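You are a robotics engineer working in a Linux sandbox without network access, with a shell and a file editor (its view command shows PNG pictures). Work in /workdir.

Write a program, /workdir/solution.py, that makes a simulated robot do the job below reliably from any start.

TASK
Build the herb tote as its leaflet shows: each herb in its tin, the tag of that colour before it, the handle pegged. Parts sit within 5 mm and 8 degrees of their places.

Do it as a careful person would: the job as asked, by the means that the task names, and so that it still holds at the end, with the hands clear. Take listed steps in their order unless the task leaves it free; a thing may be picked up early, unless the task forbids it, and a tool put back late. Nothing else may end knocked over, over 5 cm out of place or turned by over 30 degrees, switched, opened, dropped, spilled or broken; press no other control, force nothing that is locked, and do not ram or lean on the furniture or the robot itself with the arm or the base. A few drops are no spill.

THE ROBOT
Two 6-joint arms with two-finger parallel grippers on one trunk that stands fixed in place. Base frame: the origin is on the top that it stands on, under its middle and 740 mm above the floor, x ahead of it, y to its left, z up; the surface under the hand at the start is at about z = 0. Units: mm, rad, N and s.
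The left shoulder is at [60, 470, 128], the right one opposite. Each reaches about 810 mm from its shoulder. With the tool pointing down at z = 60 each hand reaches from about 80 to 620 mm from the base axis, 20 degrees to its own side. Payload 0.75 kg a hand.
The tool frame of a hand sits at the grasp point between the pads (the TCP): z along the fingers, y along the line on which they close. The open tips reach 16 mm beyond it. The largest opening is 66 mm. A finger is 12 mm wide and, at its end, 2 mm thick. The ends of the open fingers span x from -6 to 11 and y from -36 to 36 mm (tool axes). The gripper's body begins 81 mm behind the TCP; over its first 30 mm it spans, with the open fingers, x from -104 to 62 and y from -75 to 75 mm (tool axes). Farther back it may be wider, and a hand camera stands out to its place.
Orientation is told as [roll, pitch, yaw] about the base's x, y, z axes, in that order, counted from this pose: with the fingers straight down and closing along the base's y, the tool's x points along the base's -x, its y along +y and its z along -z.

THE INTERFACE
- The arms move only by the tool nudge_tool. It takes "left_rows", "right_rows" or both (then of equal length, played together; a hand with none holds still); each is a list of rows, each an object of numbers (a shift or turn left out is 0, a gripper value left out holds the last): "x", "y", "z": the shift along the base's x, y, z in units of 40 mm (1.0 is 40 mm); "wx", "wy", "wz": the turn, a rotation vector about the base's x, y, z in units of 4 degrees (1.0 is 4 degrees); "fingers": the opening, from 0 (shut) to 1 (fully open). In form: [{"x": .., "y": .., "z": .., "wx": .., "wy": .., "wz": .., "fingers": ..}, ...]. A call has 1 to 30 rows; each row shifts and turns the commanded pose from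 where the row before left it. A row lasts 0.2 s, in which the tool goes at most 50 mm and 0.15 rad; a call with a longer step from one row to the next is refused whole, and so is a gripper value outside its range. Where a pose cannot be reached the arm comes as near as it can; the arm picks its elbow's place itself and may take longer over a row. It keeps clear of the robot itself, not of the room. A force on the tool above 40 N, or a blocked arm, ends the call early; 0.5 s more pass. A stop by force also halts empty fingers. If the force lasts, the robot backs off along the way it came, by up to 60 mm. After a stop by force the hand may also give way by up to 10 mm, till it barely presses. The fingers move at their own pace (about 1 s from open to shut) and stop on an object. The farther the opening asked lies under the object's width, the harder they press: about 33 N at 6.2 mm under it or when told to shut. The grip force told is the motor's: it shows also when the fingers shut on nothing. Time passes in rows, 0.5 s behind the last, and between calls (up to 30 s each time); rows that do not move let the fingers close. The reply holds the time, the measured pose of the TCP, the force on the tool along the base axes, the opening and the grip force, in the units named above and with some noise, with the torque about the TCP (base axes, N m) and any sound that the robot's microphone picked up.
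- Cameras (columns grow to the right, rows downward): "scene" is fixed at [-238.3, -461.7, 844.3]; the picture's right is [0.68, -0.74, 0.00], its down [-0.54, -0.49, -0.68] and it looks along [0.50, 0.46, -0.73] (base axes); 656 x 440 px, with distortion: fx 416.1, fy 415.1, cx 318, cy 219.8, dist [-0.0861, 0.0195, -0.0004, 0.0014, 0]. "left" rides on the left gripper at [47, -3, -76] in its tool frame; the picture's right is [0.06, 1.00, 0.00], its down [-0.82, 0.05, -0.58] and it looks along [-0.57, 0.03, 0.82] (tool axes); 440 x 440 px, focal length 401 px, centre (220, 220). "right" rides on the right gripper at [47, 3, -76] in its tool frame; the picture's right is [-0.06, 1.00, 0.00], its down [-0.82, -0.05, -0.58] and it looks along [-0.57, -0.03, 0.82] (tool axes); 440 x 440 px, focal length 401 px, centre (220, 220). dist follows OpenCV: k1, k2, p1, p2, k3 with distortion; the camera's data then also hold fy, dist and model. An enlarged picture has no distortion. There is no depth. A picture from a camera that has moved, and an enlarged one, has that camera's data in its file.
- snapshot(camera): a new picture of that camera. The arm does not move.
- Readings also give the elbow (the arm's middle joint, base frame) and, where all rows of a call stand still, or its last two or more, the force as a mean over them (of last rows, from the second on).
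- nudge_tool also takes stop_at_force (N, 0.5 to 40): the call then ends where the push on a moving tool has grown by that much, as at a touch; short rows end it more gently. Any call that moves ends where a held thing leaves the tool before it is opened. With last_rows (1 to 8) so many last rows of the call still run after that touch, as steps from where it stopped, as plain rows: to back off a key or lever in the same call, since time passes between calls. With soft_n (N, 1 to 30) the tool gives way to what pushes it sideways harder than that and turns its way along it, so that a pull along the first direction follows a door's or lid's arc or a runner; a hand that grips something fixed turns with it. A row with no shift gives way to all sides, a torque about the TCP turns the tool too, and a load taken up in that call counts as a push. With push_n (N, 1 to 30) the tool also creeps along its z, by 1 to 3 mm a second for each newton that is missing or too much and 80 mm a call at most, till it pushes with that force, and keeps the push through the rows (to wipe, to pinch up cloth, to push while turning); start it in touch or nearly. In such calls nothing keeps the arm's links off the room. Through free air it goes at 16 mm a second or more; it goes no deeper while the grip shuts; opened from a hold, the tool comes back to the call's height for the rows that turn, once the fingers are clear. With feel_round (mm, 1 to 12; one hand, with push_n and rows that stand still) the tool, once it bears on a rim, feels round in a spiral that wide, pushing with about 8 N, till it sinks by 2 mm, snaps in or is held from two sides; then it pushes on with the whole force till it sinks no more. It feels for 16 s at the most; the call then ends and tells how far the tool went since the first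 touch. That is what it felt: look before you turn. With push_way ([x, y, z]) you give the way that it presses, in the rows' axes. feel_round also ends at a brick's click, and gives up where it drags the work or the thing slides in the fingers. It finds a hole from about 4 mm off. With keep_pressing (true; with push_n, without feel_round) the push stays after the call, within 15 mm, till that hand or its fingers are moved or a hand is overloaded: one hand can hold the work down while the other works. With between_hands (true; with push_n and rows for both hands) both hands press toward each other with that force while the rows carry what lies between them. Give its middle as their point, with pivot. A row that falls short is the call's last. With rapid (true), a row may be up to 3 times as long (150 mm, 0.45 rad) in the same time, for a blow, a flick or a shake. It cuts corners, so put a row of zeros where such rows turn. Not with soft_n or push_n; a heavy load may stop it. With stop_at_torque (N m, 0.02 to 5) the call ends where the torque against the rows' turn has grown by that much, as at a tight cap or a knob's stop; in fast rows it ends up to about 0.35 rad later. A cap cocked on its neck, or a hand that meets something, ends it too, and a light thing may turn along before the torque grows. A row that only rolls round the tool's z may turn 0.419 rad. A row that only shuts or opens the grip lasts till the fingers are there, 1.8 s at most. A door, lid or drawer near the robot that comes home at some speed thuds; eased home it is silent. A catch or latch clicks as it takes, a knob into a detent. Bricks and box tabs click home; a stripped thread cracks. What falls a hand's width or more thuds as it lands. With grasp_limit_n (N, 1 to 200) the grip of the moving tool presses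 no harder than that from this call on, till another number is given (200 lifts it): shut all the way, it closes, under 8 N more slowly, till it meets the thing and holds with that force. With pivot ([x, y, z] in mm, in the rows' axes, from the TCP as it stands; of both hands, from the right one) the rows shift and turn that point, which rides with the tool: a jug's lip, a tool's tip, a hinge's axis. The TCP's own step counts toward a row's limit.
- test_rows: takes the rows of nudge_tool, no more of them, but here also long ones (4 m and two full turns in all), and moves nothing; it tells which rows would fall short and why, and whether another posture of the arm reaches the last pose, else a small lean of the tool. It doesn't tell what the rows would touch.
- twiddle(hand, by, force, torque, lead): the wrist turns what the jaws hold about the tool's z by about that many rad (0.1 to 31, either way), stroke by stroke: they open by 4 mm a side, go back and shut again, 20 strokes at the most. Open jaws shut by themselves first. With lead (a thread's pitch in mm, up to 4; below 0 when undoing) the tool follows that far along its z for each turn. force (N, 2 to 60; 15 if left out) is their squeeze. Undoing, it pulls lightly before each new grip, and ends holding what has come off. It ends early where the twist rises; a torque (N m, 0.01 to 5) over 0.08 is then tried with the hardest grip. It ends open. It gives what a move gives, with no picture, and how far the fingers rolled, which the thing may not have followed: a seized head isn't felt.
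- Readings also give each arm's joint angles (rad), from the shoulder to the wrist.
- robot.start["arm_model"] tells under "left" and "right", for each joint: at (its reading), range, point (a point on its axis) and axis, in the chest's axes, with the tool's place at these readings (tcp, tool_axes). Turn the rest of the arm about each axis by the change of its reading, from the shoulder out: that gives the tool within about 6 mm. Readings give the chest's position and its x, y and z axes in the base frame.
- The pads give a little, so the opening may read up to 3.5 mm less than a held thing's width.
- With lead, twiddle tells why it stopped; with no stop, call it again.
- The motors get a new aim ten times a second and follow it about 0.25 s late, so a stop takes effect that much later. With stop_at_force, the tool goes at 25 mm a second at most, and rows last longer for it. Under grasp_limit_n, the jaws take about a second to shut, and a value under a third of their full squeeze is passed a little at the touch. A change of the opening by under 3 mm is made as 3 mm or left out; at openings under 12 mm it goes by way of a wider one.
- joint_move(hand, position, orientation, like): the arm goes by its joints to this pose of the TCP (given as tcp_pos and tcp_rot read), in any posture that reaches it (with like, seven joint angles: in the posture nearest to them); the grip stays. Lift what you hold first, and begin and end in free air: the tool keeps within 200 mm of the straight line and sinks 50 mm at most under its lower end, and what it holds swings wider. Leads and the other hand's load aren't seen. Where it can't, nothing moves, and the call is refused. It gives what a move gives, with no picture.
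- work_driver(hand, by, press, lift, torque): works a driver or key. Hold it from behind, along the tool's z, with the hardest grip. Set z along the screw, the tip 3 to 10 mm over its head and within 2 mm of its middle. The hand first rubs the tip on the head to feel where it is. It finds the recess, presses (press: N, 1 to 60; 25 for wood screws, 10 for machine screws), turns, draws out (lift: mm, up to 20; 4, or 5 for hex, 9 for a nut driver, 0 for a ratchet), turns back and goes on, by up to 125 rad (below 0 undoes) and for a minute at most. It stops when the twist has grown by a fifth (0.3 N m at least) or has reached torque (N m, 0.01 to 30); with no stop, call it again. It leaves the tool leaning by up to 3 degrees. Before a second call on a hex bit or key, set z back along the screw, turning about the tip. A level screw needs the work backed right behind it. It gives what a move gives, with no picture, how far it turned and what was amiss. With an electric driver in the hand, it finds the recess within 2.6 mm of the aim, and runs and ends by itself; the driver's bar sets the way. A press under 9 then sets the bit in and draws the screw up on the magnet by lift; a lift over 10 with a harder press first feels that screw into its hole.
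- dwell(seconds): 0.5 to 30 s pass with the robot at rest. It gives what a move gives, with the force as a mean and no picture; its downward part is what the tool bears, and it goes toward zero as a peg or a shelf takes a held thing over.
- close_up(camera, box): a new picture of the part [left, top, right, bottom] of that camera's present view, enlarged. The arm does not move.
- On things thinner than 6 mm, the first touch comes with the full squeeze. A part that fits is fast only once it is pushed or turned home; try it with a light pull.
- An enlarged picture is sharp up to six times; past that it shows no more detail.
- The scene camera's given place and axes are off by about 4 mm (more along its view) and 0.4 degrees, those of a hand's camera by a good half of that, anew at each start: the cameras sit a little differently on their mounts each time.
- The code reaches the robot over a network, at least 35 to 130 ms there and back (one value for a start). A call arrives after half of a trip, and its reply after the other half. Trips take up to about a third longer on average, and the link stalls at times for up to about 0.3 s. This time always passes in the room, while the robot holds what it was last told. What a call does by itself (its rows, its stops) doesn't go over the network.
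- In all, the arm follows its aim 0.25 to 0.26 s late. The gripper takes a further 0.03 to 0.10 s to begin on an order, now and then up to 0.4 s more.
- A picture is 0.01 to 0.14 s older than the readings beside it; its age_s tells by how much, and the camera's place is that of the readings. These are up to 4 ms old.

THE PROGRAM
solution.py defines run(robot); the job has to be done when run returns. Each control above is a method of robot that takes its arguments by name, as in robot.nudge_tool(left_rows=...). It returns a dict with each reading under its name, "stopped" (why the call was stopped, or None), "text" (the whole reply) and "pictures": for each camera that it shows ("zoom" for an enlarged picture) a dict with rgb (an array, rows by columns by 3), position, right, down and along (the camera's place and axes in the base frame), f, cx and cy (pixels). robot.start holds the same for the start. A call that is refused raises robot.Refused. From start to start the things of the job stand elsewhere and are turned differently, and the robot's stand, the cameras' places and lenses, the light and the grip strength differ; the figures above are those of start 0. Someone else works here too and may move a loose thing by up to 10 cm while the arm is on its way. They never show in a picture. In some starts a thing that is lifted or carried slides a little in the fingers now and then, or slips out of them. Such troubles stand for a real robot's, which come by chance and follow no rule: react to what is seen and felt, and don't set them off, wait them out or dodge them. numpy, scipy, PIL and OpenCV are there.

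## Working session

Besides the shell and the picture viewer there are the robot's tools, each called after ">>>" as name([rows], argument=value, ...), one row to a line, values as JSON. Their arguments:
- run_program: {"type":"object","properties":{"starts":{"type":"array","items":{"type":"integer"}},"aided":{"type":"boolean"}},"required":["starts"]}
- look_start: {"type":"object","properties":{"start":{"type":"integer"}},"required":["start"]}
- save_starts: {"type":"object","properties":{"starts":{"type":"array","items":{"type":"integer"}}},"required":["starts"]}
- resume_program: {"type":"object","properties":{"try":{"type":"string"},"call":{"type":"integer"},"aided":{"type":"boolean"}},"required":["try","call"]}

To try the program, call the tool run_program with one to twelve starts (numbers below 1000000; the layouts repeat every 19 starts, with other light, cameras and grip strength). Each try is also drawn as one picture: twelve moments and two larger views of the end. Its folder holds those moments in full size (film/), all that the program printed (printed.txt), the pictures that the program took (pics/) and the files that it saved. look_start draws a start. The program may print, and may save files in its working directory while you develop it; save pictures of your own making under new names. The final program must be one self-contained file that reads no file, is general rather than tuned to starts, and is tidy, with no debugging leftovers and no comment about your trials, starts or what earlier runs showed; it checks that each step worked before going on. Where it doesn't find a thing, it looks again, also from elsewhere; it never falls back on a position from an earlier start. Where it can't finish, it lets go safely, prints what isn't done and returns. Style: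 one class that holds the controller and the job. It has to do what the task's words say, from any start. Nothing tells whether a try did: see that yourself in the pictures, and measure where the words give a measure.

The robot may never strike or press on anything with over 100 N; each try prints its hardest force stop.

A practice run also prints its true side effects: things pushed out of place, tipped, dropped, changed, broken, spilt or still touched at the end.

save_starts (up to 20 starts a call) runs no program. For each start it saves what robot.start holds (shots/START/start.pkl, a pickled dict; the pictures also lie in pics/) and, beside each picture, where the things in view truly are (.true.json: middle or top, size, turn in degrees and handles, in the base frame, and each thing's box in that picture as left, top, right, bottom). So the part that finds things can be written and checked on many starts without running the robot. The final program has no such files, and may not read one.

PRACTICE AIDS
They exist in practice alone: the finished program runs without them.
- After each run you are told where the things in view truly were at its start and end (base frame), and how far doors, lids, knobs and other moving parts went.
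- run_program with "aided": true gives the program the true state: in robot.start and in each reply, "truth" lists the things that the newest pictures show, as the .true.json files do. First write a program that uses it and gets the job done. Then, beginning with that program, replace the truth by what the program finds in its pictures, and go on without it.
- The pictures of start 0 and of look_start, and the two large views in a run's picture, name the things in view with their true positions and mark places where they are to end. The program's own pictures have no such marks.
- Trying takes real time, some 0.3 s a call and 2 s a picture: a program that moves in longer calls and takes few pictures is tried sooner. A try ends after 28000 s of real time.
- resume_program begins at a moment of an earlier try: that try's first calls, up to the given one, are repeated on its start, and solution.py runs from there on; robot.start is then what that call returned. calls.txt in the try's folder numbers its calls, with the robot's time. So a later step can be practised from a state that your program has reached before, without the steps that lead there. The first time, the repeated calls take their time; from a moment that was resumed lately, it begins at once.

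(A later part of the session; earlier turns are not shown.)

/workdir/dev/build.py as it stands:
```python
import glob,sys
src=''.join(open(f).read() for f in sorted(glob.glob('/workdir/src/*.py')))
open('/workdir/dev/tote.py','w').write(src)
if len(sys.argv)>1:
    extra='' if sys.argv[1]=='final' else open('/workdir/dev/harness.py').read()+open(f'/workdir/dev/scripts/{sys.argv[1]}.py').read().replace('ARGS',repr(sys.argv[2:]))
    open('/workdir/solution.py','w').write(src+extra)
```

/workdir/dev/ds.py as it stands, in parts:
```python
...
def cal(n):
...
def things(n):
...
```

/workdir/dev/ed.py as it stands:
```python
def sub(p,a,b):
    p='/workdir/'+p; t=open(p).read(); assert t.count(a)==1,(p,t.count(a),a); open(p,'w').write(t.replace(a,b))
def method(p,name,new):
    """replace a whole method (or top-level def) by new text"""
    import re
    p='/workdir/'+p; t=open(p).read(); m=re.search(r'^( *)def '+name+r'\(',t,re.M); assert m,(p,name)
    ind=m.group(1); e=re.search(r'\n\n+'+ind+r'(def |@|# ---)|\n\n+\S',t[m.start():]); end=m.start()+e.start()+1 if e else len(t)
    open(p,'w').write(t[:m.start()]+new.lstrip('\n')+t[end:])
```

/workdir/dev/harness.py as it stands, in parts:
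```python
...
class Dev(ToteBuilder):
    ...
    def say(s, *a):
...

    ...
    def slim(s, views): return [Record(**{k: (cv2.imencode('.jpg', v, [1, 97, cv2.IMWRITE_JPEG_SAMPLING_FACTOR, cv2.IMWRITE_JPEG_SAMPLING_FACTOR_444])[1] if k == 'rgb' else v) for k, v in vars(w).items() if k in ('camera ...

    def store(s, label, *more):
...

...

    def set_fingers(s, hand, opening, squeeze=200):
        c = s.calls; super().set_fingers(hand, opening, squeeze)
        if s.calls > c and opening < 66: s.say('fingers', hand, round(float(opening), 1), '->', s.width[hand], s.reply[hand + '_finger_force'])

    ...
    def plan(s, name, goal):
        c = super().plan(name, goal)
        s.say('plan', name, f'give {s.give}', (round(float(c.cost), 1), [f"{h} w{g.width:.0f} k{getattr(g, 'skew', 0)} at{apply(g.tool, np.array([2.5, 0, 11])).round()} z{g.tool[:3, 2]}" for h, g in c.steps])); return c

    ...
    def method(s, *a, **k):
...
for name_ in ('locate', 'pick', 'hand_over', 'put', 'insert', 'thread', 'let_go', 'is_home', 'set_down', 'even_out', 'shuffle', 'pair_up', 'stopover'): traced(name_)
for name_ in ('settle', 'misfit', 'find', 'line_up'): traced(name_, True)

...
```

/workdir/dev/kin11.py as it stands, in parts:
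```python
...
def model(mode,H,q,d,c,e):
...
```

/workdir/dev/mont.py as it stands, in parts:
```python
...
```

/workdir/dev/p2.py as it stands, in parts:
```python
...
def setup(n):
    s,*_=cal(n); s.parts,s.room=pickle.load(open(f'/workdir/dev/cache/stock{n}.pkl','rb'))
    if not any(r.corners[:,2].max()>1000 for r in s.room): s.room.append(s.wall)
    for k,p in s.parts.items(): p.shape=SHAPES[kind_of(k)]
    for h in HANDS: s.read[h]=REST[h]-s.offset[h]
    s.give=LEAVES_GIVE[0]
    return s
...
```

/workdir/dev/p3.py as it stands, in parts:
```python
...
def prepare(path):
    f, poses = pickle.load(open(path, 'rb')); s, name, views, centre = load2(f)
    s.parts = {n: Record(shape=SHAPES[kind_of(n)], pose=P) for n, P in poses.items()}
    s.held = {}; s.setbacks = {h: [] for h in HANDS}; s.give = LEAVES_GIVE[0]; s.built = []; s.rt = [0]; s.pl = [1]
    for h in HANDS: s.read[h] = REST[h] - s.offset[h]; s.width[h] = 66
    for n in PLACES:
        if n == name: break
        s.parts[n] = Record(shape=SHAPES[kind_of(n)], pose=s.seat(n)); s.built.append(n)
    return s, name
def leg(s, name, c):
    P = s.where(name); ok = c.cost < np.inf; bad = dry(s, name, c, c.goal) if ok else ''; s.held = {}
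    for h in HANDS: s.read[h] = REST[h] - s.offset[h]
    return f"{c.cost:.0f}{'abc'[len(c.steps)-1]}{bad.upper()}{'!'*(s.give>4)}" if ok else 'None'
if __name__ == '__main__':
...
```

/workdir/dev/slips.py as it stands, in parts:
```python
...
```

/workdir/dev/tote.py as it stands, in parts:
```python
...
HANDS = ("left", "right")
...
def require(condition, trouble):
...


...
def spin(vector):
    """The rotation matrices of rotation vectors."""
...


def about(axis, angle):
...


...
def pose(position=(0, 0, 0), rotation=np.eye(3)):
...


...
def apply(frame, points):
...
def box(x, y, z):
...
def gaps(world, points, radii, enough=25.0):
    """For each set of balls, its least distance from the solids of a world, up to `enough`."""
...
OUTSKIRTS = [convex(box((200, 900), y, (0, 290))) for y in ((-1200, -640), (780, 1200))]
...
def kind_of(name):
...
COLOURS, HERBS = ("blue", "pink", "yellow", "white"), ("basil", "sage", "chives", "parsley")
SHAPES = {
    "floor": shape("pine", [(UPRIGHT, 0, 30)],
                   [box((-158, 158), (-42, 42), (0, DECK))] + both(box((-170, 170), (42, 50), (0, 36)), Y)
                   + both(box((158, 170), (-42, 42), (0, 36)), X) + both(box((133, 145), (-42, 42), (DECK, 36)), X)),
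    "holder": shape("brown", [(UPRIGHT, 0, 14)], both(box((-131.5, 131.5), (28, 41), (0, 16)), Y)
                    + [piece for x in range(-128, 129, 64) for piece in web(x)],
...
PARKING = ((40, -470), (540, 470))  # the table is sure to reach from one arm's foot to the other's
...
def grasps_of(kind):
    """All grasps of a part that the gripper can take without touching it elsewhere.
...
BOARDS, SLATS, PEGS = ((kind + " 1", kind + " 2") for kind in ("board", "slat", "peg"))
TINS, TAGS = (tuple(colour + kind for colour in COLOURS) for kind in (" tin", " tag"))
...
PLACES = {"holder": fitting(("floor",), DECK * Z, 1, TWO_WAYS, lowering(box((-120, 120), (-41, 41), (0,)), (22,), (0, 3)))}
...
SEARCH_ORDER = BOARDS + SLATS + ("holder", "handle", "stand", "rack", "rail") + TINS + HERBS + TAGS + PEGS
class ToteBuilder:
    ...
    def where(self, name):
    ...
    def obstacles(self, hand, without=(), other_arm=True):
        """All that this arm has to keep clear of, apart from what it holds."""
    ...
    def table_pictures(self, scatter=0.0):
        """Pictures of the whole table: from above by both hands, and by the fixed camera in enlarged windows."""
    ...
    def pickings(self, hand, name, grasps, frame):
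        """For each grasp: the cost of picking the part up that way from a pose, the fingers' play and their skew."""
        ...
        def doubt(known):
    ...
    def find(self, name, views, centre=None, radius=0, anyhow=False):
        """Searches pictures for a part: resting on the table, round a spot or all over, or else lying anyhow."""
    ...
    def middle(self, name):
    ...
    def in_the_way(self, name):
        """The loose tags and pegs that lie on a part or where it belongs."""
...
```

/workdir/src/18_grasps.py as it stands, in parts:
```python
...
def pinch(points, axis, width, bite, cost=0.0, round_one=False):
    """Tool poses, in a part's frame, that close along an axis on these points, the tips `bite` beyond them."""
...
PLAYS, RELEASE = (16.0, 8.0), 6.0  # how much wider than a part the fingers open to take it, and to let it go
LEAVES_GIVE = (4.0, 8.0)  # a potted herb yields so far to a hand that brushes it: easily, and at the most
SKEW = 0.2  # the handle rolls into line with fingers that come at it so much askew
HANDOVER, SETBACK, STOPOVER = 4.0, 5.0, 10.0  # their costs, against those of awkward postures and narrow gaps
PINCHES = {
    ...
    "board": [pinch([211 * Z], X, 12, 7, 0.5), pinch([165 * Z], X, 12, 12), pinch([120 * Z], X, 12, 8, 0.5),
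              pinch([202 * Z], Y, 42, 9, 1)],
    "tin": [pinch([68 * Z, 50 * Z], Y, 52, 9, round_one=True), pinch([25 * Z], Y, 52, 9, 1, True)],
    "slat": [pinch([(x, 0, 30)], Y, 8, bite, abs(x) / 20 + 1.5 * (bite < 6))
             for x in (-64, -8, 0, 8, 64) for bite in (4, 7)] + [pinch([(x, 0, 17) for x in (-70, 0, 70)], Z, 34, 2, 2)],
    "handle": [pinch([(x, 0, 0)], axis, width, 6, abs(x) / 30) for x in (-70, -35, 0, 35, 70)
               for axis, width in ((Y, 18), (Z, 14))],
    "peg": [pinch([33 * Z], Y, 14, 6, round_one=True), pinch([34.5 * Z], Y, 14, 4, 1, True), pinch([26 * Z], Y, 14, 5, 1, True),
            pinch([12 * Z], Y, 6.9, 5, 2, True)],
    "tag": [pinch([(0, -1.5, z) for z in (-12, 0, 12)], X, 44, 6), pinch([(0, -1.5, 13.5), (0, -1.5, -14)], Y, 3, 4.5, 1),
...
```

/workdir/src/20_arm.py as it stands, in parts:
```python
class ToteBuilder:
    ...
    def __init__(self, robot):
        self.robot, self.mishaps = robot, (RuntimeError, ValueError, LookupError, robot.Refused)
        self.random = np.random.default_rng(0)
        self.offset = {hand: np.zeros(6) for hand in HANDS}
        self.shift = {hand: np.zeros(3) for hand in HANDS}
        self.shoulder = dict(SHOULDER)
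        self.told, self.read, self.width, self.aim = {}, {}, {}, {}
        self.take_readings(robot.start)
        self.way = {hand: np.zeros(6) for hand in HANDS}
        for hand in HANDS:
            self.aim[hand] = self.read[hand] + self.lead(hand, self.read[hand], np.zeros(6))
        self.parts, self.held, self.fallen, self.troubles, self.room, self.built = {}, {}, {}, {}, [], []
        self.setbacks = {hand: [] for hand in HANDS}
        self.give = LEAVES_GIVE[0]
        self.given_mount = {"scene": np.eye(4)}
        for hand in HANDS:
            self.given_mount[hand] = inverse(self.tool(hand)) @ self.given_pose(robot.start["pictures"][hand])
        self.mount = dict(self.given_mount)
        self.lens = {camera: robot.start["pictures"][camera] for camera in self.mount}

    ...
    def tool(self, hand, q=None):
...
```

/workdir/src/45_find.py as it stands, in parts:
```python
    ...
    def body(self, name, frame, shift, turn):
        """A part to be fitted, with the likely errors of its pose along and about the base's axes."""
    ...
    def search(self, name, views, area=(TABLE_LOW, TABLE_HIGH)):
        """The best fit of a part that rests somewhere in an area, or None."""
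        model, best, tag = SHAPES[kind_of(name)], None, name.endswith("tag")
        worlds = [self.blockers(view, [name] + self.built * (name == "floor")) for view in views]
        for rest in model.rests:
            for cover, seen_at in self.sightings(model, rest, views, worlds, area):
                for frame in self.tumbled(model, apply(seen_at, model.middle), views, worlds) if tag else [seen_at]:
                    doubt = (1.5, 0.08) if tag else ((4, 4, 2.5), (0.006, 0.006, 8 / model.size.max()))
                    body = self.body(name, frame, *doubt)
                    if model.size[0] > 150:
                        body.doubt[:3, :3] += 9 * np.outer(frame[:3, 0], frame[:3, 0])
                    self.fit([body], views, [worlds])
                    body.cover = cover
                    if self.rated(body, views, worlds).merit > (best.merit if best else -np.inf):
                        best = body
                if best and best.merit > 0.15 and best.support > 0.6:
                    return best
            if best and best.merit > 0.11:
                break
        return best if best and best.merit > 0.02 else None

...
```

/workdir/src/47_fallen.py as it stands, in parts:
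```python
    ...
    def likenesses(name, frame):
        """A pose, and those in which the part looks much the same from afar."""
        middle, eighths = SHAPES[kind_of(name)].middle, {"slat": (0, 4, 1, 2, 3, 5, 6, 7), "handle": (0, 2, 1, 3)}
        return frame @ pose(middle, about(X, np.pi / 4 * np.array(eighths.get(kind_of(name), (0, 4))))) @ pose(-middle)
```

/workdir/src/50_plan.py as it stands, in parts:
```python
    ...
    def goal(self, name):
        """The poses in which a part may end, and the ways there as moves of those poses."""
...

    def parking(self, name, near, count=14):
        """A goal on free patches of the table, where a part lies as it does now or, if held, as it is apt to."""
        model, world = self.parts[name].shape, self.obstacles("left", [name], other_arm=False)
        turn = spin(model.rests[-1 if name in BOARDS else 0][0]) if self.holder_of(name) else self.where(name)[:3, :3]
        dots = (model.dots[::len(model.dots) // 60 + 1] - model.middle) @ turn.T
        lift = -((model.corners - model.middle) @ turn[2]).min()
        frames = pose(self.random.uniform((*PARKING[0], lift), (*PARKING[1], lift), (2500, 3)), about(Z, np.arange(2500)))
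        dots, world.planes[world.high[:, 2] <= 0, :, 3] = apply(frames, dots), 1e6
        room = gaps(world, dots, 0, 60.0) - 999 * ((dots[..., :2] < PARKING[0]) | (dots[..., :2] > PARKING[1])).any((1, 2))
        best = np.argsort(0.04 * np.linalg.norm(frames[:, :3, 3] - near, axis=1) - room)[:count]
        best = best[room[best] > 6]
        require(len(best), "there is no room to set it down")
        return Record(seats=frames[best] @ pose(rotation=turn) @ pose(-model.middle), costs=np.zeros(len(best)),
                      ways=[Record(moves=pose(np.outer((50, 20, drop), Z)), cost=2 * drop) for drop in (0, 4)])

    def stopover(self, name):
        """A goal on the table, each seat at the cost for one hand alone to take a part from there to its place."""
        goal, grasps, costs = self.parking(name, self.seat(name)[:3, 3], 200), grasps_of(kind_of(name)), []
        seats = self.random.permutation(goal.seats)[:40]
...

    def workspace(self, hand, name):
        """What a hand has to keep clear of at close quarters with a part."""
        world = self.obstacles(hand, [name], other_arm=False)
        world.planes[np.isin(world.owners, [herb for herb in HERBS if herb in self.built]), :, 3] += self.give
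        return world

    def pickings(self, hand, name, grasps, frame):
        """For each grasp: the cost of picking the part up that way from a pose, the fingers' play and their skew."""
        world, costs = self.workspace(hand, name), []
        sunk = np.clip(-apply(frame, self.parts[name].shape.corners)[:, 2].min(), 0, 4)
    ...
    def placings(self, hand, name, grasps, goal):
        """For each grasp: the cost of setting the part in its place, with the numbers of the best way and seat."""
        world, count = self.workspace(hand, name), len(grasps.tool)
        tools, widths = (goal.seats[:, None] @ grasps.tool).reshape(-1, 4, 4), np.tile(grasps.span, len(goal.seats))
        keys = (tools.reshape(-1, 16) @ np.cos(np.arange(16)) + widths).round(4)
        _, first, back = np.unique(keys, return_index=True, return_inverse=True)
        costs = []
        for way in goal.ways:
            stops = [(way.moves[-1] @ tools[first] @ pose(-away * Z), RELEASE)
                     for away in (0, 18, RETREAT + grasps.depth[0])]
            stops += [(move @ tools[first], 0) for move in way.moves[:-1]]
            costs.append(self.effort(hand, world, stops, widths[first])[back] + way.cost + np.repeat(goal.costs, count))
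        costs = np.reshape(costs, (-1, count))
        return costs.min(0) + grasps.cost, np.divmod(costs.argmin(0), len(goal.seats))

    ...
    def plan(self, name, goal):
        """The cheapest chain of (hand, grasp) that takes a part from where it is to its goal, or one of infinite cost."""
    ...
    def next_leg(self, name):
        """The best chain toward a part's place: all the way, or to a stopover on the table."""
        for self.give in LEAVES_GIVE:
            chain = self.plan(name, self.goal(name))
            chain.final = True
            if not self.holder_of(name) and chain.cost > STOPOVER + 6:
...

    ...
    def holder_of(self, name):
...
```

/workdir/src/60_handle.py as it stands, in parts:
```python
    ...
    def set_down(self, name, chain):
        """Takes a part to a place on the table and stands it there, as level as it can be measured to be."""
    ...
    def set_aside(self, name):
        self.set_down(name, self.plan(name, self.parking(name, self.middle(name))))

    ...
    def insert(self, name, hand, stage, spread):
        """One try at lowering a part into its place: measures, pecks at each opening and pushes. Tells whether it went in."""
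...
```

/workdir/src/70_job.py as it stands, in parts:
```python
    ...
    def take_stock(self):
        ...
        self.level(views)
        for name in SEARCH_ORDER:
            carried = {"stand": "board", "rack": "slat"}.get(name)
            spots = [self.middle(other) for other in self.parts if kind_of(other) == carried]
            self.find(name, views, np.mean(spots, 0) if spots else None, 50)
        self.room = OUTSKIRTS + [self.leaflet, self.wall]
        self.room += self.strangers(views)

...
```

```bash
cd /workdir; grep -h "find" runs/027_start21/log.txt | head -30 | tr '\n' ';' | cut -c1-900; echo; grep -c "find.*False" runs/02[3567]_*/log.txt | grep -v ":0"; for d in runs/02[3567]_*; do awk '/CHECKPOINT stock/{exit} /find.*False/{print FILENAME, $0}' $d/log.txt; done; cat dev/s1.py; cat dev/ds.py
```

```text
 131   12  find floor = True; 131   19  find board 1 = True; 131   25  find board 2 = False; 131   26  find slat 1 = True; 131   27  find slat 2 = True; 131   28  find holder = True; 131   30  find handle = True; 131   30  find stand = True; 131   31  find rack = True; 131   32  find rail = True; 131   33  find blue tin = True; 131   34  find pink tin = True; 131   34  find yellow tin = True; 131   36  find white tin = True; 131   36  find basil = True; 131   37  find sage = True; 131   37  find chives = True; 131   38  find parsley = True; 131   39  find blue tag = True; 131   41  find pink tag = True; 131   42  find yellow tag = True; 131   44  find white tag = True; 131   44  find peg 1 = True; 131   45  find peg 2 = True;

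runs/023_start25/log.txt:1
runs/025_start19/log.txt:2
runs/025_start26/log.txt:4
runs/025_start34/log.txt:10
runs/026_start19/log.txt:3
runs/026_start21/log.txt:3
runs/026_start22/log.txt:3
runs/026_start24/log.txt:1
runs/026_start27/log.txt:2
runs/026_start29/log.txt:3
runs/026_start31/log.txt:2
runs/026_start33/log.txt:6
runs/026_start34/log.txt:3
runs/026_start36/log.txt:2
runs/027_start21/log.txt:1
runs/023_start25/log.txt  126   39  find yellow tag = False
runs/026_start21/log.txt  131   25  find board 2 = False
runs/026_start33/log.txt  130   20  find board 2 = False
runs/026_start33/log.txt  130   25  find stand = False
runs/027_start21/log.txt  131   25  find board 2 = False
from ds import *
ORDER=['floor','board 1','board 2','slat 1','slat 2','holder','handle','stand','rail']+[c+' tin' for c in COLOURS]+list(HERBS)+['peg 1','peg 2']
def ortho(s,table):
    import warnings; warnings.simplefilter('ignore')
    U,V=np.meshgrid(np.arange(760,-620,-1.5),np.arange(730,-20,-1.5)); Xw=np.stack([V,U,0*U+16],-1); st=[]
    for v in table:
        uv=s.project(v,Xw).astype(np.float32); st.append(cv2.remap(v.rgb*s.gain[v.camera],uv[...,0],uv[...,1],cv2.INTER_LINEAR,borderValue=(np.nan,)*3))
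    im=np.nan_to_num(np.nanmedian(st,0)).clip(0,255).astype(np.uint8)[...,::-1].copy()
    for name,p in s.parts.items():
        for so in p.shape.solids:
            c=apply(p.pose,so.corners); cv2.polylines(im,[cv2.convexHull(np.int32(np.c_[760-c[:,1],730-c[:,0]]/1.5))],True,(0,255,0),1)
        c=p.pose[:3,3]; cv2.putText(im,name,(int((760-c[1])/1.5)-15,int((730-c[0])/1.5)),0,.4,(0,255,255))
    return im
ORDER=ORDER[:8]+['rack']+ORDER[8:]+[c+' tag' for c in COLOURS]
if __name__=='__main__':
  for n in FULL[int(sys.argv[1])::2] if int(sys.argv[1])<2 else map(int,sys.argv[1:]):
    s,table,leaf,scene=cal(n); V=table+scene; T=things(n); t=time.time(); line=''; rows=[]
    for name in ORDER:
        s.log=[]; by={'stand':'board','rack':'slat'}.get(name); m=by and (s.parts[by+' 1'].pose[:2,3]+s.parts[by+' 2'].pose[:2,3])/2; b=s.search(name,V,(m-50,m+50)) if by else s.search(name,V)
        if b: s.parts[name]=Record(shape=b.model,pose=b.pose)
        c=apply(b.pose,b.model.middle) if b else np.zeros(3)
        e=min([np.linalg.norm(c-t_['centre']) for t_ in T if t_['kind']==kind_of(name)]+[-1 if not any(t_['kind']==kind_of(name) for t_ in T) else 999])
        rival=max([x.merit for x in s.log if b is None or np.linalg.norm(x.pose[:3,3]-b.pose[:3,3])>15]+[0])
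        rows.append((name,b.merit if b else 0,b.support if b else 0,rival))
        if not b or e>12 or b.merit<.09: line+=f"\n   {name} {c.round()} e{e:.0f} "+' '.join(f"{'*' if x is b else ''}{x.cover:.2f}/{x.support:.2f}" for x in sorted(s.log,key=lambda x:-x.merit)[:3])
    print(n,f'{time.time()-t:.0f}s',[round(np.degrees(np.arccos(s.parts[c+" tag"].pose[2,2]))) for c in COLOURS if c+' tag' in s.parts],line,flush=True)
    cv2.imwrite(f'/tmp/o{n}.png',ortho(s,table)); pickle.dump({k:p.pose for k,p in s.parts.items()},open(f'/workdir/dev/cache/parts{n}.pkl','wb')); pickle.dump(rows,open(f'/tmp/rows{n}.pkl','wb'))
import sys,glob,pickle,json,time; sys.path.insert(0,'/workdir/dev')
from tote import *
from mont import mont
DS={int(d.split('start')[1].split('/')[0]):d for d in sorted(glob.glob('/workdir/runs/01[1-3]_start*/survey.pkl'))}
FULL=[5,21,22,23,27,28]+list(range(29,40))+[44]
class R0:
    Refused=KeyError
    def __init__(s,start): s.start=start
def old(V):
    for v in V:
        if v is not None and not hasattr(v,'told'): v.told={h:ToteBuilder.links(Record(shoulder=SHOULDER),h,v.read[h])[-1] for h in HANDS}
        if v is not None: v.size=np.array(v.rgb.shape[1::-1])
def get(n):
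    start,table,leaf,scene=pickle.load(open(DS[n],'rb'))
    s=ToteBuilder(R0(start)); old(table+leaf+scene); return s,table,leaf,scene
def truth(n):
    T={}
    for f in glob.glob(f'/workdir/shots/{n%19}/pics/*.true.json'):
        for t in json.load(open(f))['things']: T[t['name']]=t
    return T
def bgr(v): return np.ascontiguousarray(v.rgb[...,::-1])
def cal(n):
    s,table,leaf,scene=get(n); s.offset,s.shift,s.mount,s.leaflet=pickle.load(open(f'/workdir/dev/cache/cal{n}.pkl','rb'))
    c=s.leaflet.corners; s.wall=convex(box((c[c[:,2]>200,0].mean()+50,1000),(-1200,1200),(0,1200)))
    for v in table+leaf+scene: s.place_view(v)
    s.learn_light(leaf,table)
    return s,table,leaf,scene
np.set_printoptions(precision=2,suppress=True,linewidth=220)
NAMES={'pine tote floor':'floor','four-hole tin holder':'holder','green end board':'board','pine slat':'slat','tote handle':'handle','red wooden peg':'peg','basil plug':'basil','purple sage plug':'sage','chive plug':'chives'}
def things(n):
    out=[]
    for f in sorted(glob.glob(f'/workdir/shots/{n%19}/pics/*.true.json')):
        for t in json.load(open(f))['things']:
            if not any(o['name']==t['name'] and o['centre']==t['centre'] for o in out): out.append(t)
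    for t in out:
        t['kind']=NAMES.get(t['name'],t['name'].replace(' herb','').replace(' plug',''))
        if t['kind'] in SHAPES: R=about(Z,np.radians(t['yaw'])); t['pose']=pose(np.array(t['centre'])-R@SHAPES[t['kind']].middle,R)
    return out
def body(name,model,P,sig):
    return Record(name=name,model=model,pose=P,pivot=apply(P,model.middle[None])[0],doubt=np.diag(np.array(sig,float)))
def draw(res,k,scale=1,crop=True):
    v=res.views[k]; im=cv2.resize(bgr(v),None,fx=scale,fy=scale,interpolation=cv2.INTER_CUBIC); m=res.marks.view==k
    px=(ToteBuilder.project(v,res.marks.points[m])+.5)*scale
    for p,a in zip(px,res.agreement[m]): cv2.circle(im,tuple(int(c) for c in p),1,(0,255,0) if a>.3 else (0,0,255),-1)
    return im

LC=np.array([(110,110,110),(0,0,0),(255,255,255),(120,200,230),(30,80,160),(150,220,150),(0,0,255),(255,120,0),(200,130,255),(0,255,255),(20,40,70),(0,230,0),(140,0,110),(130,160,0),(255,0,255),(0,90,0),(120,255,255),(0,128,255)],np.uint8)
def crops(s,V,P,r_mm=55,size=120,n=8):
    P=np.array(P,float); out=[]
    for v in V:
        p=s.project(v,P)
        if (p>15).all() and (p<np.array(v.rgb.shape[1::-1])-15).all() and not hidden(s.blockers(v),v.pose[:3,3],P[None])[0]:
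            r=int(r_mm*v.focal/np.linalg.norm(v.pose[:3,3]-P)); f=lambda im:cv2.resize(cv2.getRectSubPix(im,(2*r,2*r),p.round().astype(float)),(size,size))
            t=cv2.getRectSubPix(s.tones(v)[...,0],(5,5),p).mean()-s.light[tuple(((P[:2]-TABLE_LOW)//20).astype(int))]; c=[cv2.getRectSubPix(s.tones(v)[...,j].copy(),(5,5),p).mean() for j in (1,2)]
            im=np.hstack([f(bgr(v)),f(LC[s.labels(v)])]); cv2.putText(im,f'{t:.2f} {c[0]:.2f} {c[1]:.2f}',(30,size-5),0,.45,(0,255,0)); out.append(im)
    return (out+[np.zeros((size,2*size,3),np.uint8)]*n)[:n]
def full(n):
    s,table,leaf,scene=cal(n); s.log=[]
    s.parts={k:Record(shape=SHAPES[kind_of(k)],pose=P) for k,P in pickle.load(open(f'/workdir/dev/cache/parts{n}.pkl','rb')).items()}
    return s,table+scene
```

```bash
cd /workdir/dev; cat > s2.py <<'EOF'
from ds import *
class T(ToteBuilder):
    def rated(s, b, v, w):
        r = super().rated(b, v, w); print('   ', apply(b.pose, b.model.middle).round(), b.pose[2, :3].round(1), f'c{b.cover:.2f} s{b.support:.2f} n{b.seen} m{b.merit:.2f}'); return r
for n in map(int, sys.argv[1:]):
    s, table, leaf, scene = cal(n); V = table + scene; s.__class__ = T; s.room = OUTSKIRTS + [s.leaflet, s.wall]
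    for name in ('floor',) + BOARDS:
        print(n, name); s.find(name, V)
    print([t['centre'] for t in things(n) if t['kind'] == 'board'])
EOF
OMP_NUM_THREADS=1 python3 s2.py 21 33
```

```text
21 floor
    [286.  -1.  20.] [-0. -0.  1.] c0.67 s0.74 n5048 m0.29
21 board 1
    [472. 409. 117.] [-0. -0.  1.] c0.44 s0.58 n1289 m0.12
    [472. 344. 117.] [ 0. -0.  1.] c0.40 s0.55 n1472 m0.10
    [526. 401. 116.] [0. 0. 1.] c0.37 s0.14 n940 m-0.06
    [464. 318. 115.] [-0. -0.  1.] c0.37 s0.23 n1320 m-0.02
    [463. 391. 118.] [ 0. -0.  1.] c0.35 s0.23 n1443 m-0.03
    [470. 351. 114.] [ 0. -0.  1.] c0.33 s0.24 n1499 m-0.02
    [491. 396. 116.] [ 0. -0.  1.] c0.32 s0.25 n1291 m-0.02
    [470. 431. 114.] [-0.  0.  1.] c0.30 s0.18 n1080 m-0.03
    [569. 355. 115.] [-0. -0.  1.] c0.27 s0.13 n1002 m-0.05
    [443. 387. 115.] [ 0. -0.  1.] c0.27 s0.21 n1521 m-0.02
    [529. 326. 115.] [-0.  0.  1.] c0.27 s0.15 n1247 m-0.04
    [523. 360. 116.] [-0. -0.  1.] c0.26 s0.14 n1260 m-0.04
21 board 2
    [472. 344. 117.] [ 0. -0.  1.] c0.43 s0.58 n1376 m0.12
    [471. 412. 117.] [ 0. -0.  1.] c0.41 s0.46 n1204 m-0.50
    [465. 320. 117.] [-0. -0.  1.] c0.37 s0.24 n1313 m-0.02
    [470. 355. 115.] [ 0. -0.  1.] c0.36 s0.26 n1225 m-0.01
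    [472. 409. 117.] [-0. -0.  1.] c0.36 s0.58 n1220 m-0.68
    [528. 325. 115.] [ 0. -0.  1.] c0.31 s0.15 n1168 m-0.05
    [451. 434. 114.] [-0.  0.  1.] c0.30 s0.15 n1067 m-0.04
    [461. 374. 114.] [-0.  0.  1.] c0.27 s0.19 n1046 m-0.03
    [496. 327. 115.] [-0. -0.  1.] c0.27 s0.17 n1146 m-0.03
    [533. 398. 115.] [0. 0. 1.] c0.26 s0.16 n689 m-0.04
    [518. 306. 115.] [0. 0. 1.] c0.26 s0.15 n1168 m-0.04
    [405. 360. 113.] [-0.  0.  1.] c0.26 s0.20 n1554 m-0.02
[[469.0, 410.0, 115.0], [469.0, 345.0, 115.0]]
33 floor
    [279. 100.  17.] [-0. -0.  1.] c0.80 s0.76 n4455 m0.36
33 board 1
    [468. 507. 114.] [-0. -0.  1.] c0.62 s0.65 n990 m0.21
33 board 2
    [449. 443. 116.] [-0.  0.  1.] c0.55 s0.29 n1084 m-0.00
    [464. 442. 114.] [-0.  0.  1.] c0.48 s0.62 n1066 m0.15
[[468.0, 508.0, 115.0], [464.0, 443.0, 115.0]]
```

```bash
cd /workdir; cp -r src dev/src_027; python3 - <<'EOF'
import sys; sys.path.insert(0,'dev')
from ed import *
# grasps
sub('src/18_grasps.py','''              pinch([202 * Z], Y, 42, 9, 1)],''','''              pinch([202 * Z], Y, 42, 9, 1), pinch([202 * Z], Y, 42, 3.5, 4), pinch([160 * Z], Y, 48.2, 3.5, 4),
              pinch([120 * Z], Y, 57.4, 3.5, 4), pinch([12 * Z, (0, -46, 38), (0, 46, 38)], X, 12, 7, 4)],''')
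sub('src/18_grasps.py','''    "slat": [pinch([(x, 0, 30)], Y, 8, bite, abs(x) / 20 + 1.5 * (bite < 6))
             for x in (-64, -8, 0, 8, 64) for bite in (4, 7)] + [pinch([(x, 0, 17) for x in (-70, 0, 70)], Z, 34, 2, 2)],
    "handle": [pinch([(x, 0, 0)], axis, width, 6, abs(x) / 30) for x in (-70, -35, 0, 35, 70)
               for axis, width in ((Y, 18), (Z, 14))],''','''    "slat": [pinch([(x, 0, 30)], Y, 8, bite, abs(x) / 20 + (11 - bite) / 2.2) for x in (-64, -8, 0, 8, 64) for bite in (4, 7, 11)]
            + [pinch([(x, 0, 17)], Z, 34, 2, 4 + abs(x) / 50) for x in (-165, -120, -70, 0, 70, 120, 165)]
            + [pinch([(x, 0, 4) for x in (-120, 0, 120)] + box((-166, -120, 120, 166), (0,), (27,)).tolist(), Y, 8, 7, 7)],
    "handle": [pinch([(x, 0, 0)], axis, width, 6 - (abs(x) > 100), abs(x) / 30)
               for x in (-176, -125, -70, -35, 0, 35, 70, 125, 176) for axis, width in ((Y, 18), (Z, 14))],''')
sub('src/18_grasps.py','''            pinch([12 * Z], Y, 6.9, 5, 2, True)],''','''            pinch([12 * Z], Y, 6.9, 5, 2, True), pinch([30 * Z], Y, 14, 2.5, 6, True)],''')
sub('src/18_grasps.py','''LEAVES_GIVE = (4.0, 8.0)  # a potted herb yields so far to a hand that brushes it: easily, and at the most
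''','''LEAVES_GIVE = 4.0  # a potted herb yields so far to a hand that brushes it, and twice as far if need be
''')
sub('src/18_grasps.py','''HANDOVER, SETBACK, STOPOVER = 4.0, 5.0, 10.0  # their costs, against those of awkward postures and narrow gaps''',
'''HANDOVER, SETBACK, STOPOVER, LONG_LEVER = 4.0, 5.0, 10.0, 15.0  # costs, against those of postures and narrow gaps''')
sub('src/20_arm.py','self.give = LEAVES_GIVE[0]','self.bold = False')
method('src/50_plan.py','parking','''
    def parking(self, name, near, count=14):
        """A goal on free patches of the table, where a part lies as it does now or else as it is apt to."""
        model, world = self.parts[name].shape, self.obstacles("left", [name], other_arm=False)
        rests = [spin(turn) for turn, lift, _ in model.rests[:1 if name in TINS + HERBS else None] if not lift]
        turns = [self.where(name)[:3, :3]] * (not self.holder_of(name) and name not in BOARDS) + rests
        turns = np.resize(turns if self.bold else turns[0], (2500, 3, 3))
        frames = pose(np.c_[self.random.uniform(*PARKING, (2500, 2)), np.zeros(2500)], about(Z, np.arange(2500)) @ turns)
        frames = frames @ pose(-model.middle)
        frames[:, 2, 3] -= apply(frames, model.corners)[..., 2].min(1)
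        dots, world.planes[world.high[:, 2] <= 0, :, 3] = apply(frames, model.dots[::len(model.dots) // 60 + 1]), 1e6
        room = gaps(world, dots, 0, 60.0) - 999 * ((dots[..., :2] < PARKING[0]) | (dots[..., :2] > PARKING[1])).any((1, 2))
        best = np.argsort(0.04 * np.linalg.norm(dots.mean(1) - near, axis=1) - room)[:count * (1 + self.bold)]
        best = best[room[best] > 6]
        require(len(best), "there is no room to set it down")
        return Record(seats=frames[best], costs=np.zeros(len(best)),
                      ways=[Record(moves=pose(np.outer((50, 20, drop), Z)), cost=2 * drop) for drop in (0, 4)])
''')
method('src/50_plan.py','workspace','''
    def workspace(self, hand, name):
        """What a hand has to keep clear of at close quarters with a part. A bold one may graze the table and stands."""
        world = self.obstacles(hand, [name], other_arm=False)
        herbs = np.isin(world.owners, [herb for herb in HERBS if herb in self.built])
        world.planes[herbs, :, 3] += LEAVES_GIVE * (1 + self.bold)
        world.planes[np.isin(world.owners, ("room", "stand", "rack", "rail")), :, 3] += 2 * self.bold
        return world
''')
sub('src/50_plan.py','''        return costs.min(0) + grasps.cost, np.divmod(costs.argmin(0), len(goal.seats))''',
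'''        extra = grasps.cost + LONG_LEVER * (np.abs(grasps.tool[:, 0, 3]) > 95)
        return costs.min(0) + extra, np.divmod(costs.argmin(0), len(goal.seats))''')
sub('src/50_plan.py','for self.give in LEAVES_GIVE:','for self.bold in (False, True):')
sub('src/60_handle.py','''        self.set_down(name, self.plan(name, self.parking(name, self.middle(name))))''','''        for self.bold in (False, True):
            chain = self.plan(name, self.parking(name, self.middle(name)))
            if chain.cost < 30:
                break
        self.set_down(name, chain)''')
# search
sub('src/45_find.py','''                    if model.size[0] > 150:
                        body.doubt[:3, :3] += 9 * np.outer(frame[:3, 0], frame[:3, 0])
''','''                    for axis in frame[:3, :3].T[(model.size > 100) & (np.abs(frame[2, :3]) < 0.5)][:1]:
                        body.doubt[:3, :3] += 9 * np.outer(axis, axis)
''')
sub('src/70_job.py','''        for name in SEARCH_ORDER:
            carried = {"stand": "board", "rack": "slat"}.get(name)
            spots = [self.middle(other) for other in self.parts if kind_of(other) == carried]
            self.find(name, views, np.mean(spots, 0) if spots else None, 50)
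''','''        for again in (False, True):
            if again and not set(PLACES) <= set(self.parts):
                views += self.table_pictures(40)
            for name in [name for name in SEARCH_ORDER if name not in self.parts]:
                carried = {"stand": "board", "rack": "slat"}.get(name)
                spots = [self.middle(other) for other in self.parts if kind_of(other) == carried]
                self.find(name, views, np.mean(spots, 0) if spots else None, 50, again and name in PLACES)
''')
sub('src/47_fallen.py','''        middle, eighths = SHAPES[kind_of(name)].middle, {"slat": (0, 4, 1, 2, 3, 5, 6, 7), "handle": (0, 2, 1, 3)}
''','''        middle = SHAPES[kind_of(name)].middle
        eighths = {"slat": (0, 4, 1, 2, 3, 5, 6, 7), "handle": (0, 2, 1, 3), "holder": (4 * (frame[2, 2] < 0),)}
''')
sub('dev/harness.py','s.give = LEAVES_GIVE[0]; ','s.bold = False; vars(s).setdefault("fallen", {}); vars(s).setdefault("setbacks", {h: [] for h in HANDS}); ')
sub('dev/harness.py',"f'give {s.give}'","f'give {int(s.bold)}'")
for f in ('p2','p3'):
    t=open(f'dev/{f}.py').read().replace('s.give=LEAVES_GIVE[0]','s.bold=False').replace('s.give = LEAVES_GIVE[0]','s.bold = False').replace("(s.give>4)","s.bold").replace("give {s.give}","bold {s.bold}"); open(f'dev/{f}.py','w').write(t)
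EOF
grep -n "give\b" src/*.py | grep -v '"""' | head; python3 dev/build.py; cd dev; export OMP_NUM_THREADS=1; K="_board _handle _slat _peg 21_yellow"; (timeout 560 python3 p3.py 0/2 $K > /tmp/p3a.txt 2>&1 &  timeout 560 python3 p3.py 1/2 $K > /tmp/p3b.txt 2>&1; wait); cat /tmp/p3a.txt /tmp/p3b.txt | sort -t_ -k2,2 
```

```text
src/00_head.py:27:# A soft joint rests SAG * load behind its aim, give or take PLAY + PLAY_GAIN * |load|.
31_board 1     at[142,-128,25] up[-1.0,0.1,-0.2] ov0.0 5a 0s
36_board 1     at[148,27,49] up[0.1,-1.0,-0.3] ov0.0 2a 0s
29_board 1     at[303,-30,132] up[-0.0,-0.2,1.0] ov0.0 1a 0s
19_board 1     at[393,1,44] up[1.0,-0.0,0.0] ov0.0 4a 0s
33_board 1     at[398,65,115] up[-0.1,0.0,1.0] ov0.0 1a 0s
27_board 1     at[404,-7,36] up[-1.0,-0.0,-0.3] ov0.0 7a 0s
34_board 1     at[594,430,48] up[0.0,-1.0,-0.2] ov0.1 10b 1s
21_board 1     at[73,-44,24] up[-0.9,-0.4,-0.1] ov0.0 8a 0s
27_handle      at[231,3,43] up[-0.0,1.0,0.1] ov0.1 8b 3s
36_handle      at[293,27,42] up[-0.0,0.0,-1.0] ov0.6 12b 3s
31_handle      at[331,-1,8] up[0.0,1.0,0.0] ov0.0 12b 2s
19_handle      at[336,31,6] up[-0.0,-0.0,-1.0] ov0.1 22b 8s
21_handle      at[351,-58,10] up[0.0,-1.0,0.0] ov0.0 13b 2s
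33_handle      at[374,106,9] up[0.0,1.0,0.1] ov0.0 19b 13s
24_handle      at[375,119,5] up[0.0,-0.0,1.0] ov0.1 29b! 16s
29_handle      at[423,-1,24] up[0.0,-0.0,1.0] ov0.0 1a 1s
34_handle      at[458,-37,26] up[-0.0,0.0,1.0] ov0.0 3a 1s
22_handle      at[464,8,26] up[0.0,-0.0,-1.0] ov0.0 1a 1s
27_peg 1       at[174,227,8] up[-0.8,0.6,0.0] ov0.0 15a 2s
34_peg 1       at[205,288,20] up[-0.0,0.0,1.0] ov0.0 3a 1s
31_peg 1       at[298,470,23] up[0.0,0.0,1.0] ov0.0 3a 1s
29_peg 1       at[314,98,33] up[0.0,0.0,1.0] ov0.1 None 47s
21_peg 1       at[365,126,8] up[-1.0,0.0,-0.0] ov0.0 29a 21s
36_peg 1       at[418,153,7] up[-0.9,0.4,0.0] ov0.0 17a 20s
24_peg 1       at[481,556,19] up[-0.0,0.0,-1.0] ov0.0 21aPB!>3a! 52s
19_peg 1       at[676,455,7] up[1.0,0.1,-0.0] ov0.0 21a 19s
34_slat 2      at[277,40,43] up[0.0,1.0,0.3] ov0.1 None 13s
36_slat 2      at[324,-16,53] up[-0.0,0.2,1.0] ov0.2 19b 14s
27_slat 2      at[332,-25,13] up[-0.0,-0.8,-0.6] ov0.0 26c 10s
33_slat 2      at[364,107,30] up[0.0,0.9,0.4] ov0.0 9a 2s
24_slat 2      at[380,118,31] up[-0.0,0.0,1.0] ov0.0 20b 15s
19_slat 2      at[399,22,23] up[-0.0,-1.0,-0.0] ov0.0 8a 2s
21_slat 2      at[428,-12,36] up[-0.0,-0.0,1.0] ov0.0 14b 2s
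31_slat 2      at[429,-7,24] up[0.0,-0.0,1.0] ov0.0 14b 2s
21_yellow tin  at[289,-74,43] up[0.3,-0.9,-0.0] ov0.0 22b 13s
```

```bash
cd /workdir/dev; export OMP_NUM_THREADS=1; (timeout 570 python3 p2.py 0 > /tmp/p2a.txt 2>&1 &  timeout 570 python3 p2.py 1 > /tmp/p2b.txt 2>&1; wait); cat /tmp/p2a.txt /tmp/p2b.txt | sort -n | sed 's/  */ /g'
```

```text
 5 5a 1a 2a 1a 1a 1a 10a 2a 2a 2a 7a 14a 15a 4a 3a 7b 7b 1a 3a 6a route max 0.3
21 5a 1a 2a 1a 1a 1a 1a 2a 2a 2a 2a 15a 14b 8b 6b 7b 7b 1a 3a 14a>3a route max 0.3
22 6a 1a 2a 1a 1a 1a 1a 2a 2a 2a 3a 15a 14b 7b 7b 7b 7b 1a 3a 10a route max 0.4
23 [1a]6a 1a 2a 1a 1a 1a 1a 2a 2a 2a 6a 14a 14b 8b 2a 8b 17b 1a 3a 6a route max 0.3
27 [1a]6a 1a 2a 1a 1a 1a 1a 2a 2a 2a 2a 14a 14b 7b 6b 7b 12c 1a 3a 7a route max 0.3
28 [2a]5a 1a 1a 1a 1a 4a 1a 7a 2a 11a 4a 14a 14a 13c 13c 13c 13c 10a 3a 5a route max 0.2
29 [5a]5a 1a 2a 1a 1a 1a 1a 2a 2a 2a 2a 15a 14b 2a 7b 6b 7b 1a 3a 15a>3a route max 0.4
30 5a 1a 2a 1a 1a 1a 1a 3a 2a 2a 6a 26a 14b 9b 7b 7b 7b 1a 3a 7a route max 0.2
31 6a 1a 2a 1a 1a 1a 1a 2a 2a 2a 2a 14a 14b 7b 7b 8b 7b 1a 3a 7a route max 0.5
32 4a 1a 2a 1a 1a 1a 1a 2a 2a 2a 2a 14b 14b 7b 6b 7b 7b 1a 3a 3a route max 0.2
33 6a 1a 2a 1a 1a 1a 5a 2a 2a 2a 6a 14a 14b 3a 4a 8b 6b 1a 4a 5a route max 0.3
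34 5a [1a]1a 2a 1a 1a 1a 1a 2a 2a 2a 5a 14a 14b 5a 8b 6b 7b 3a 3a 6a route max 0.2
35 [None]5a 1a 1a 2a 1a 12a>1a 4a 13a>2a 2a 13a>2a 2a 14a 14a 16c 13c 2a 3a 1a 3a 5a route max 0.3
36 5a 1a 2a 1a 1a 1a 1a 2a 2a 2a 4a 25a 14b 7b 7b 7b 7b 2a 3a 14a>3a route max 0.2
37 [5a][1a]5a 1a 2a 1a 1a 1a 1a 2a 2a 2a 2a 14b 14b 7b 9b 8b 4a 1a 3a 3a route max 0.3
38 7a 1a 2a 1a 1a 1a - 2a 2a 2a 6a 14a 14a 9b 7b 7b 8b 2a 3a 5a route max 0.2
39 8a 1a 2a 1a 1a 1a 1a 2a 2a 2a 6a 14a 14a 3a 7b 10b 7b 1a 3a 6a route max 0.3
44 [3a][3a]5a 1a 2a 1a 1a 1a 1a 2a 2a 2a 3a 27b 14b 7b 7a 3a 6b 1a 3a 3a route max 0.6
```

```bash
cd /workdir/dev; export OMP_NUM_THREADS=1; ONLY=slat timeout 300 python3 p2.py 21 22 23 27 28 29 30 31 32 33 2>&1 | grep slat | cut -c1-170
```

```text
21 slat 1     bold False (14.8, '', 2, ['l w8 at[64,0,32] t0 k0.0'])
21 slat 2     bold False (13.9, '', 2, ['r w8 at[2,0,25] t20 k0.0', 'l w34 at[71,4,17] t90 k0'])
22 slat 1     bold False (14.9, '', 2, ['l w8 at[64,0,32] t1 k0.0'])
22 slat 2     bold False (14.0, '', 2, ['r w8 at[2,0,26] t30 k0.0', 'l w34 at[69,4,17] t90 k0'])
23 slat 1     bold False (14.0, '', 2, ['l w8 at[64,0,32] t0 k0.0'])
23 slat 2     bold False (14.0, '', 2, ['l w8 at[0,0,25] t0 k0.0', 'r w34 at[-71,4,17] t90 k0'])
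27 slat 1     bold False (14.0, '', 2, ['l w8 at[64,0,32] t1 k0.0'])
27 slat 2     bold False (13.9, '', 2, ['l w8 at[-2,0,25] t20 k0.0', 'r w34 at[-70,4,17] t90 k0'])
28 slat 1     bold False (14.0, '', 2, ['l w8 at[-64,0,32] t0 k0.0'])
28 slat 2     bold False (14.0, '', 2, ['l w8 at[-64,0,32] t0 k0.0'])
29 slat 1     bold False (14.7, '', 2, ['l w8 at[64,0,32] t0 k0.0'])
29 slat 2     bold False (14.2, '', 2, ['r w8 at[2,0,25] t20 k0.0', 'l w34 at[-71,-4,17] t90 k0'])
30 slat 1     bold False (26.3, '', 2, ['l w8 at[8,0,32] t0 k0.0'])
30 slat 2     bold False (14.0, '', 2, ['l w8 at[-1,0,25] t10 k0.0', 'r w34 at[-73,3,17] t90 k0'])
31 slat 1     bold False (14.0, '', 2, ['l w8 at[64,0,32] t0 k0.0'])
31 slat 2     bold False (14.0, '', 2, ['l w8 at[-2,0,25] t20 k0.0', 'r w34 at[-69,4,17] t90 k0'])
32 slat 1     bold False (13.8, '', 2, ['r w8 at[2,0,25] t20 k0.0', 'l w34 at[73,-3,17] t90 k0'])
32 slat 2     bold False (13.9, '', 2, ['l w8 at[-2,0,25] t20 k0.0', 'r w34 at[-71,4,17] t90 k0'])
33 slat 1     bold False (14.0, '', 2, ['l w8 at[64,0,32] t0 k0.0'])
33 slat 2     bold False (14.1, '', 2, ['l w8 at[0,0,25] t0 k0.0', 'r w34 at[-73,3,17] t90 k0'])
```

```bash
cd /workdir/dev; cat > /tmp/t.py <<'EOF'
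import sys; sys.path.insert(0,'/workdir/dev')
from p2 import *
s=setup(35); o=s.in_the_way('holder')[0]; print(o,s.middle(o),s.where(o)[2,:3])
g=grasps_of(kind_of(o))
for b in (False,True):
    s.bold=b
    print(b,[ (np.isfinite(c:=s.pickings(h,o,g,s.where(o))[0]).sum(),round(c.min(),1)) for h in HANDS],[round(s.plan(o,s.parking(o,s.middle(o))).cost,1) for _ in range(4)])
print(s.parking(o,s.middle(o)).seats[:,:3,3].round())
EOF
OMP_NUM_THREADS=1 python3 /tmp/t.py; grep -n "plan" ../runs/025_start35/log.txt | head -3 | cut -c1-150
```

```text
white tag [225.46 473.99   8.65] [ 0.07 -0.92  0.4 ]
False [(np.int64(0), np.float64(inf)), (np.int64(0), np.float64(inf))] [np.float64(inf), np.float64(inf), np.float64(inf), np.float64(inf)]
True [(np.int64(0), np.float64(inf)), (np.int64(0), np.float64(inf))] [np.float64(inf), np.float64(inf), np.float64(inf), np.float64(inf)]
[[ 88. 285.  17.]
 [102. 289.  17.]
 [ 77. 279.  13.]
 [ 72. 278.  13.]
 [ 88. 267.  17.]
 [ 79. 262.  13.]
 [ 69. 265.  13.]
 [ 65. 261.  13.]
 [ 65. 263.  13.]
 [ 74. 289.  17.]
 [ 75. 244.  13.]
 [ 63. 250.  13.]
 [ 66. 251.  17.]
 [ 93. 268.  13.]
 [ 74. 281.  13.]
 [130. 307.  13.]
 [ 81. 288.  17.]
 [ 94. 265.  17.]
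 [120.  78.  17.]
 [114.  79.  17.]
 [123.  70.  17.]
 [144.  56.  13.]
 [122.  58.  17.]
 [100. 302.  13.]
 [ 86. 288.  17.]
 [ 58. 140.  13.]
 [103.  72.  17.]
 [ 90. 295.  13.]]
30: 146   45  plan white tag give 4.0 (5.4, ['left w24 k0.0 at[ 0. 12. -2.] z[ 0. -1.  0.]'])
47: 173   46  plan holder give 4.0 (5.7, ['left w9 k0.0 at[0. 0. 9.] z[ 0.  -0.2 -1. ]'])
82: 231   49  plan board 1 give 4.0 (1.0, ['left w12 k0.0 at[  0.  -0. 159.] z[ 0. -0. -1.]'])
```

```bash
cd /workdir; python3 - <<'EOF'
import sys; sys.path.insert(0,'dev')
from ed import *
method('src/50_plan.py','workspace','''
    def workspace(self, hand, name):
        """What a hand has to keep clear of at close quarters with a part. A bold one may graze all but the robot."""
        world = self.obstacles(hand, [name], other_arm=False)
        world.planes[np.isin(world.owners, [herb for herb in HERBS if herb in self.built]), :, 3] += LEAVES_GIVE
        world.planes[~np.isin(world.owners, ("trunk", "foot")), :, 3] += GRAZE * self.bold
        return world
''')
sub('src/18_grasps.py','''LEAVES_GIVE = 4.0  # a potted herb yields so far to a hand that brushes it, and twice as far if need be
''','''LEAVES_GIVE, GRAZE = 4.0, 3.0  # how far a potted herb yields to a hand that brushes it, and anything to a bold one
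''')
EOF
python3 dev/build.py; cd dev; OMP_NUM_THREADS=1 python3 /tmp/t.py | head -3;  OMP_NUM_THREADS=1 ONLY=slat timeout 300 python3 p2.py 30 36 44 2>&1 | grep slat | cut -c1-170
```

```text
white tag [225.46 473.99   8.65] [ 0.07 -0.92  0.4 ]
False [(np.int64(0), np.float64(inf)), (np.int64(0), np.float64(inf))] [np.float64(inf), np.float64(inf), np.float64(inf), np.float64(inf)]
True [(np.int64(4), np.float64(14.2)), (np.int64(0), np.float64(inf))] [np.float64(15.2), np.float64(15.2), np.float64(15.5), np.float64(15.2)]
30 slat 1     bold False (26.3, '', 2, ['l w8 at[8,0,32] t0 k0.0'])
30 slat 2     bold False (14.0, '', 2, ['l w8 at[-1,0,25] t10 k0.0', 'r w34 at[-73,3,17] t90 k0'])
36 slat 1     bold False (24.7, '', 2, ['r w8 at[-64,0,32] t10 k0.0'])
36 slat 2     bold False (13.9, '', 2, ['r w8 at[2,0,25] t20 k0.0', 'l w34 at[70,4,17] t90 k0'])
44 slat 1     bold False (26.3, '', 2, ['r w8 at[-166,0,26] t20 k0.0', 'l w8 at[-64,0,32] tnan k0'])
44 slat 2     bold False (14.0, '', 2, ['r w8 at[2,0,26] t30 k0.0', 'l w34 at[71,4,17] t90 k0'])
```

```bash
cd /workdir; python3 - <<'EOF'
import sys; sys.path.insert(0,'dev')
from ed import *
sub('dev/harness.py','''    def set_fingers(s, hand''','''    def find(s, name, views, centre=None, radius=0, anyhow=False):
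        if anyhow and (name not in TAGS or radius != 20) or name == 'peg 2' and not hasattr(s, 'stocked'):
            s.store(f'find{s.calls}_{name.replace(" ", "_")}', name, s.slim(views), centre)
        r = super().find(name, views, centre, radius, anyhow)
        s.say('find', name, r, *([s.middle(name), 'up', s.where(name)[2, :3]] if r else [])); return r

    def lose(s, name): s.say('LOST', name, s.middle(name)); super().lose(name)

    def set_fingers(s, hand''')
sub('dev/harness.py',"('settle', 'misfit', 'find', 'line_up')","('settle', 'misfit', 'line_up')")
EOF
python3 dev/build.py b
```

```text
(no output)
```

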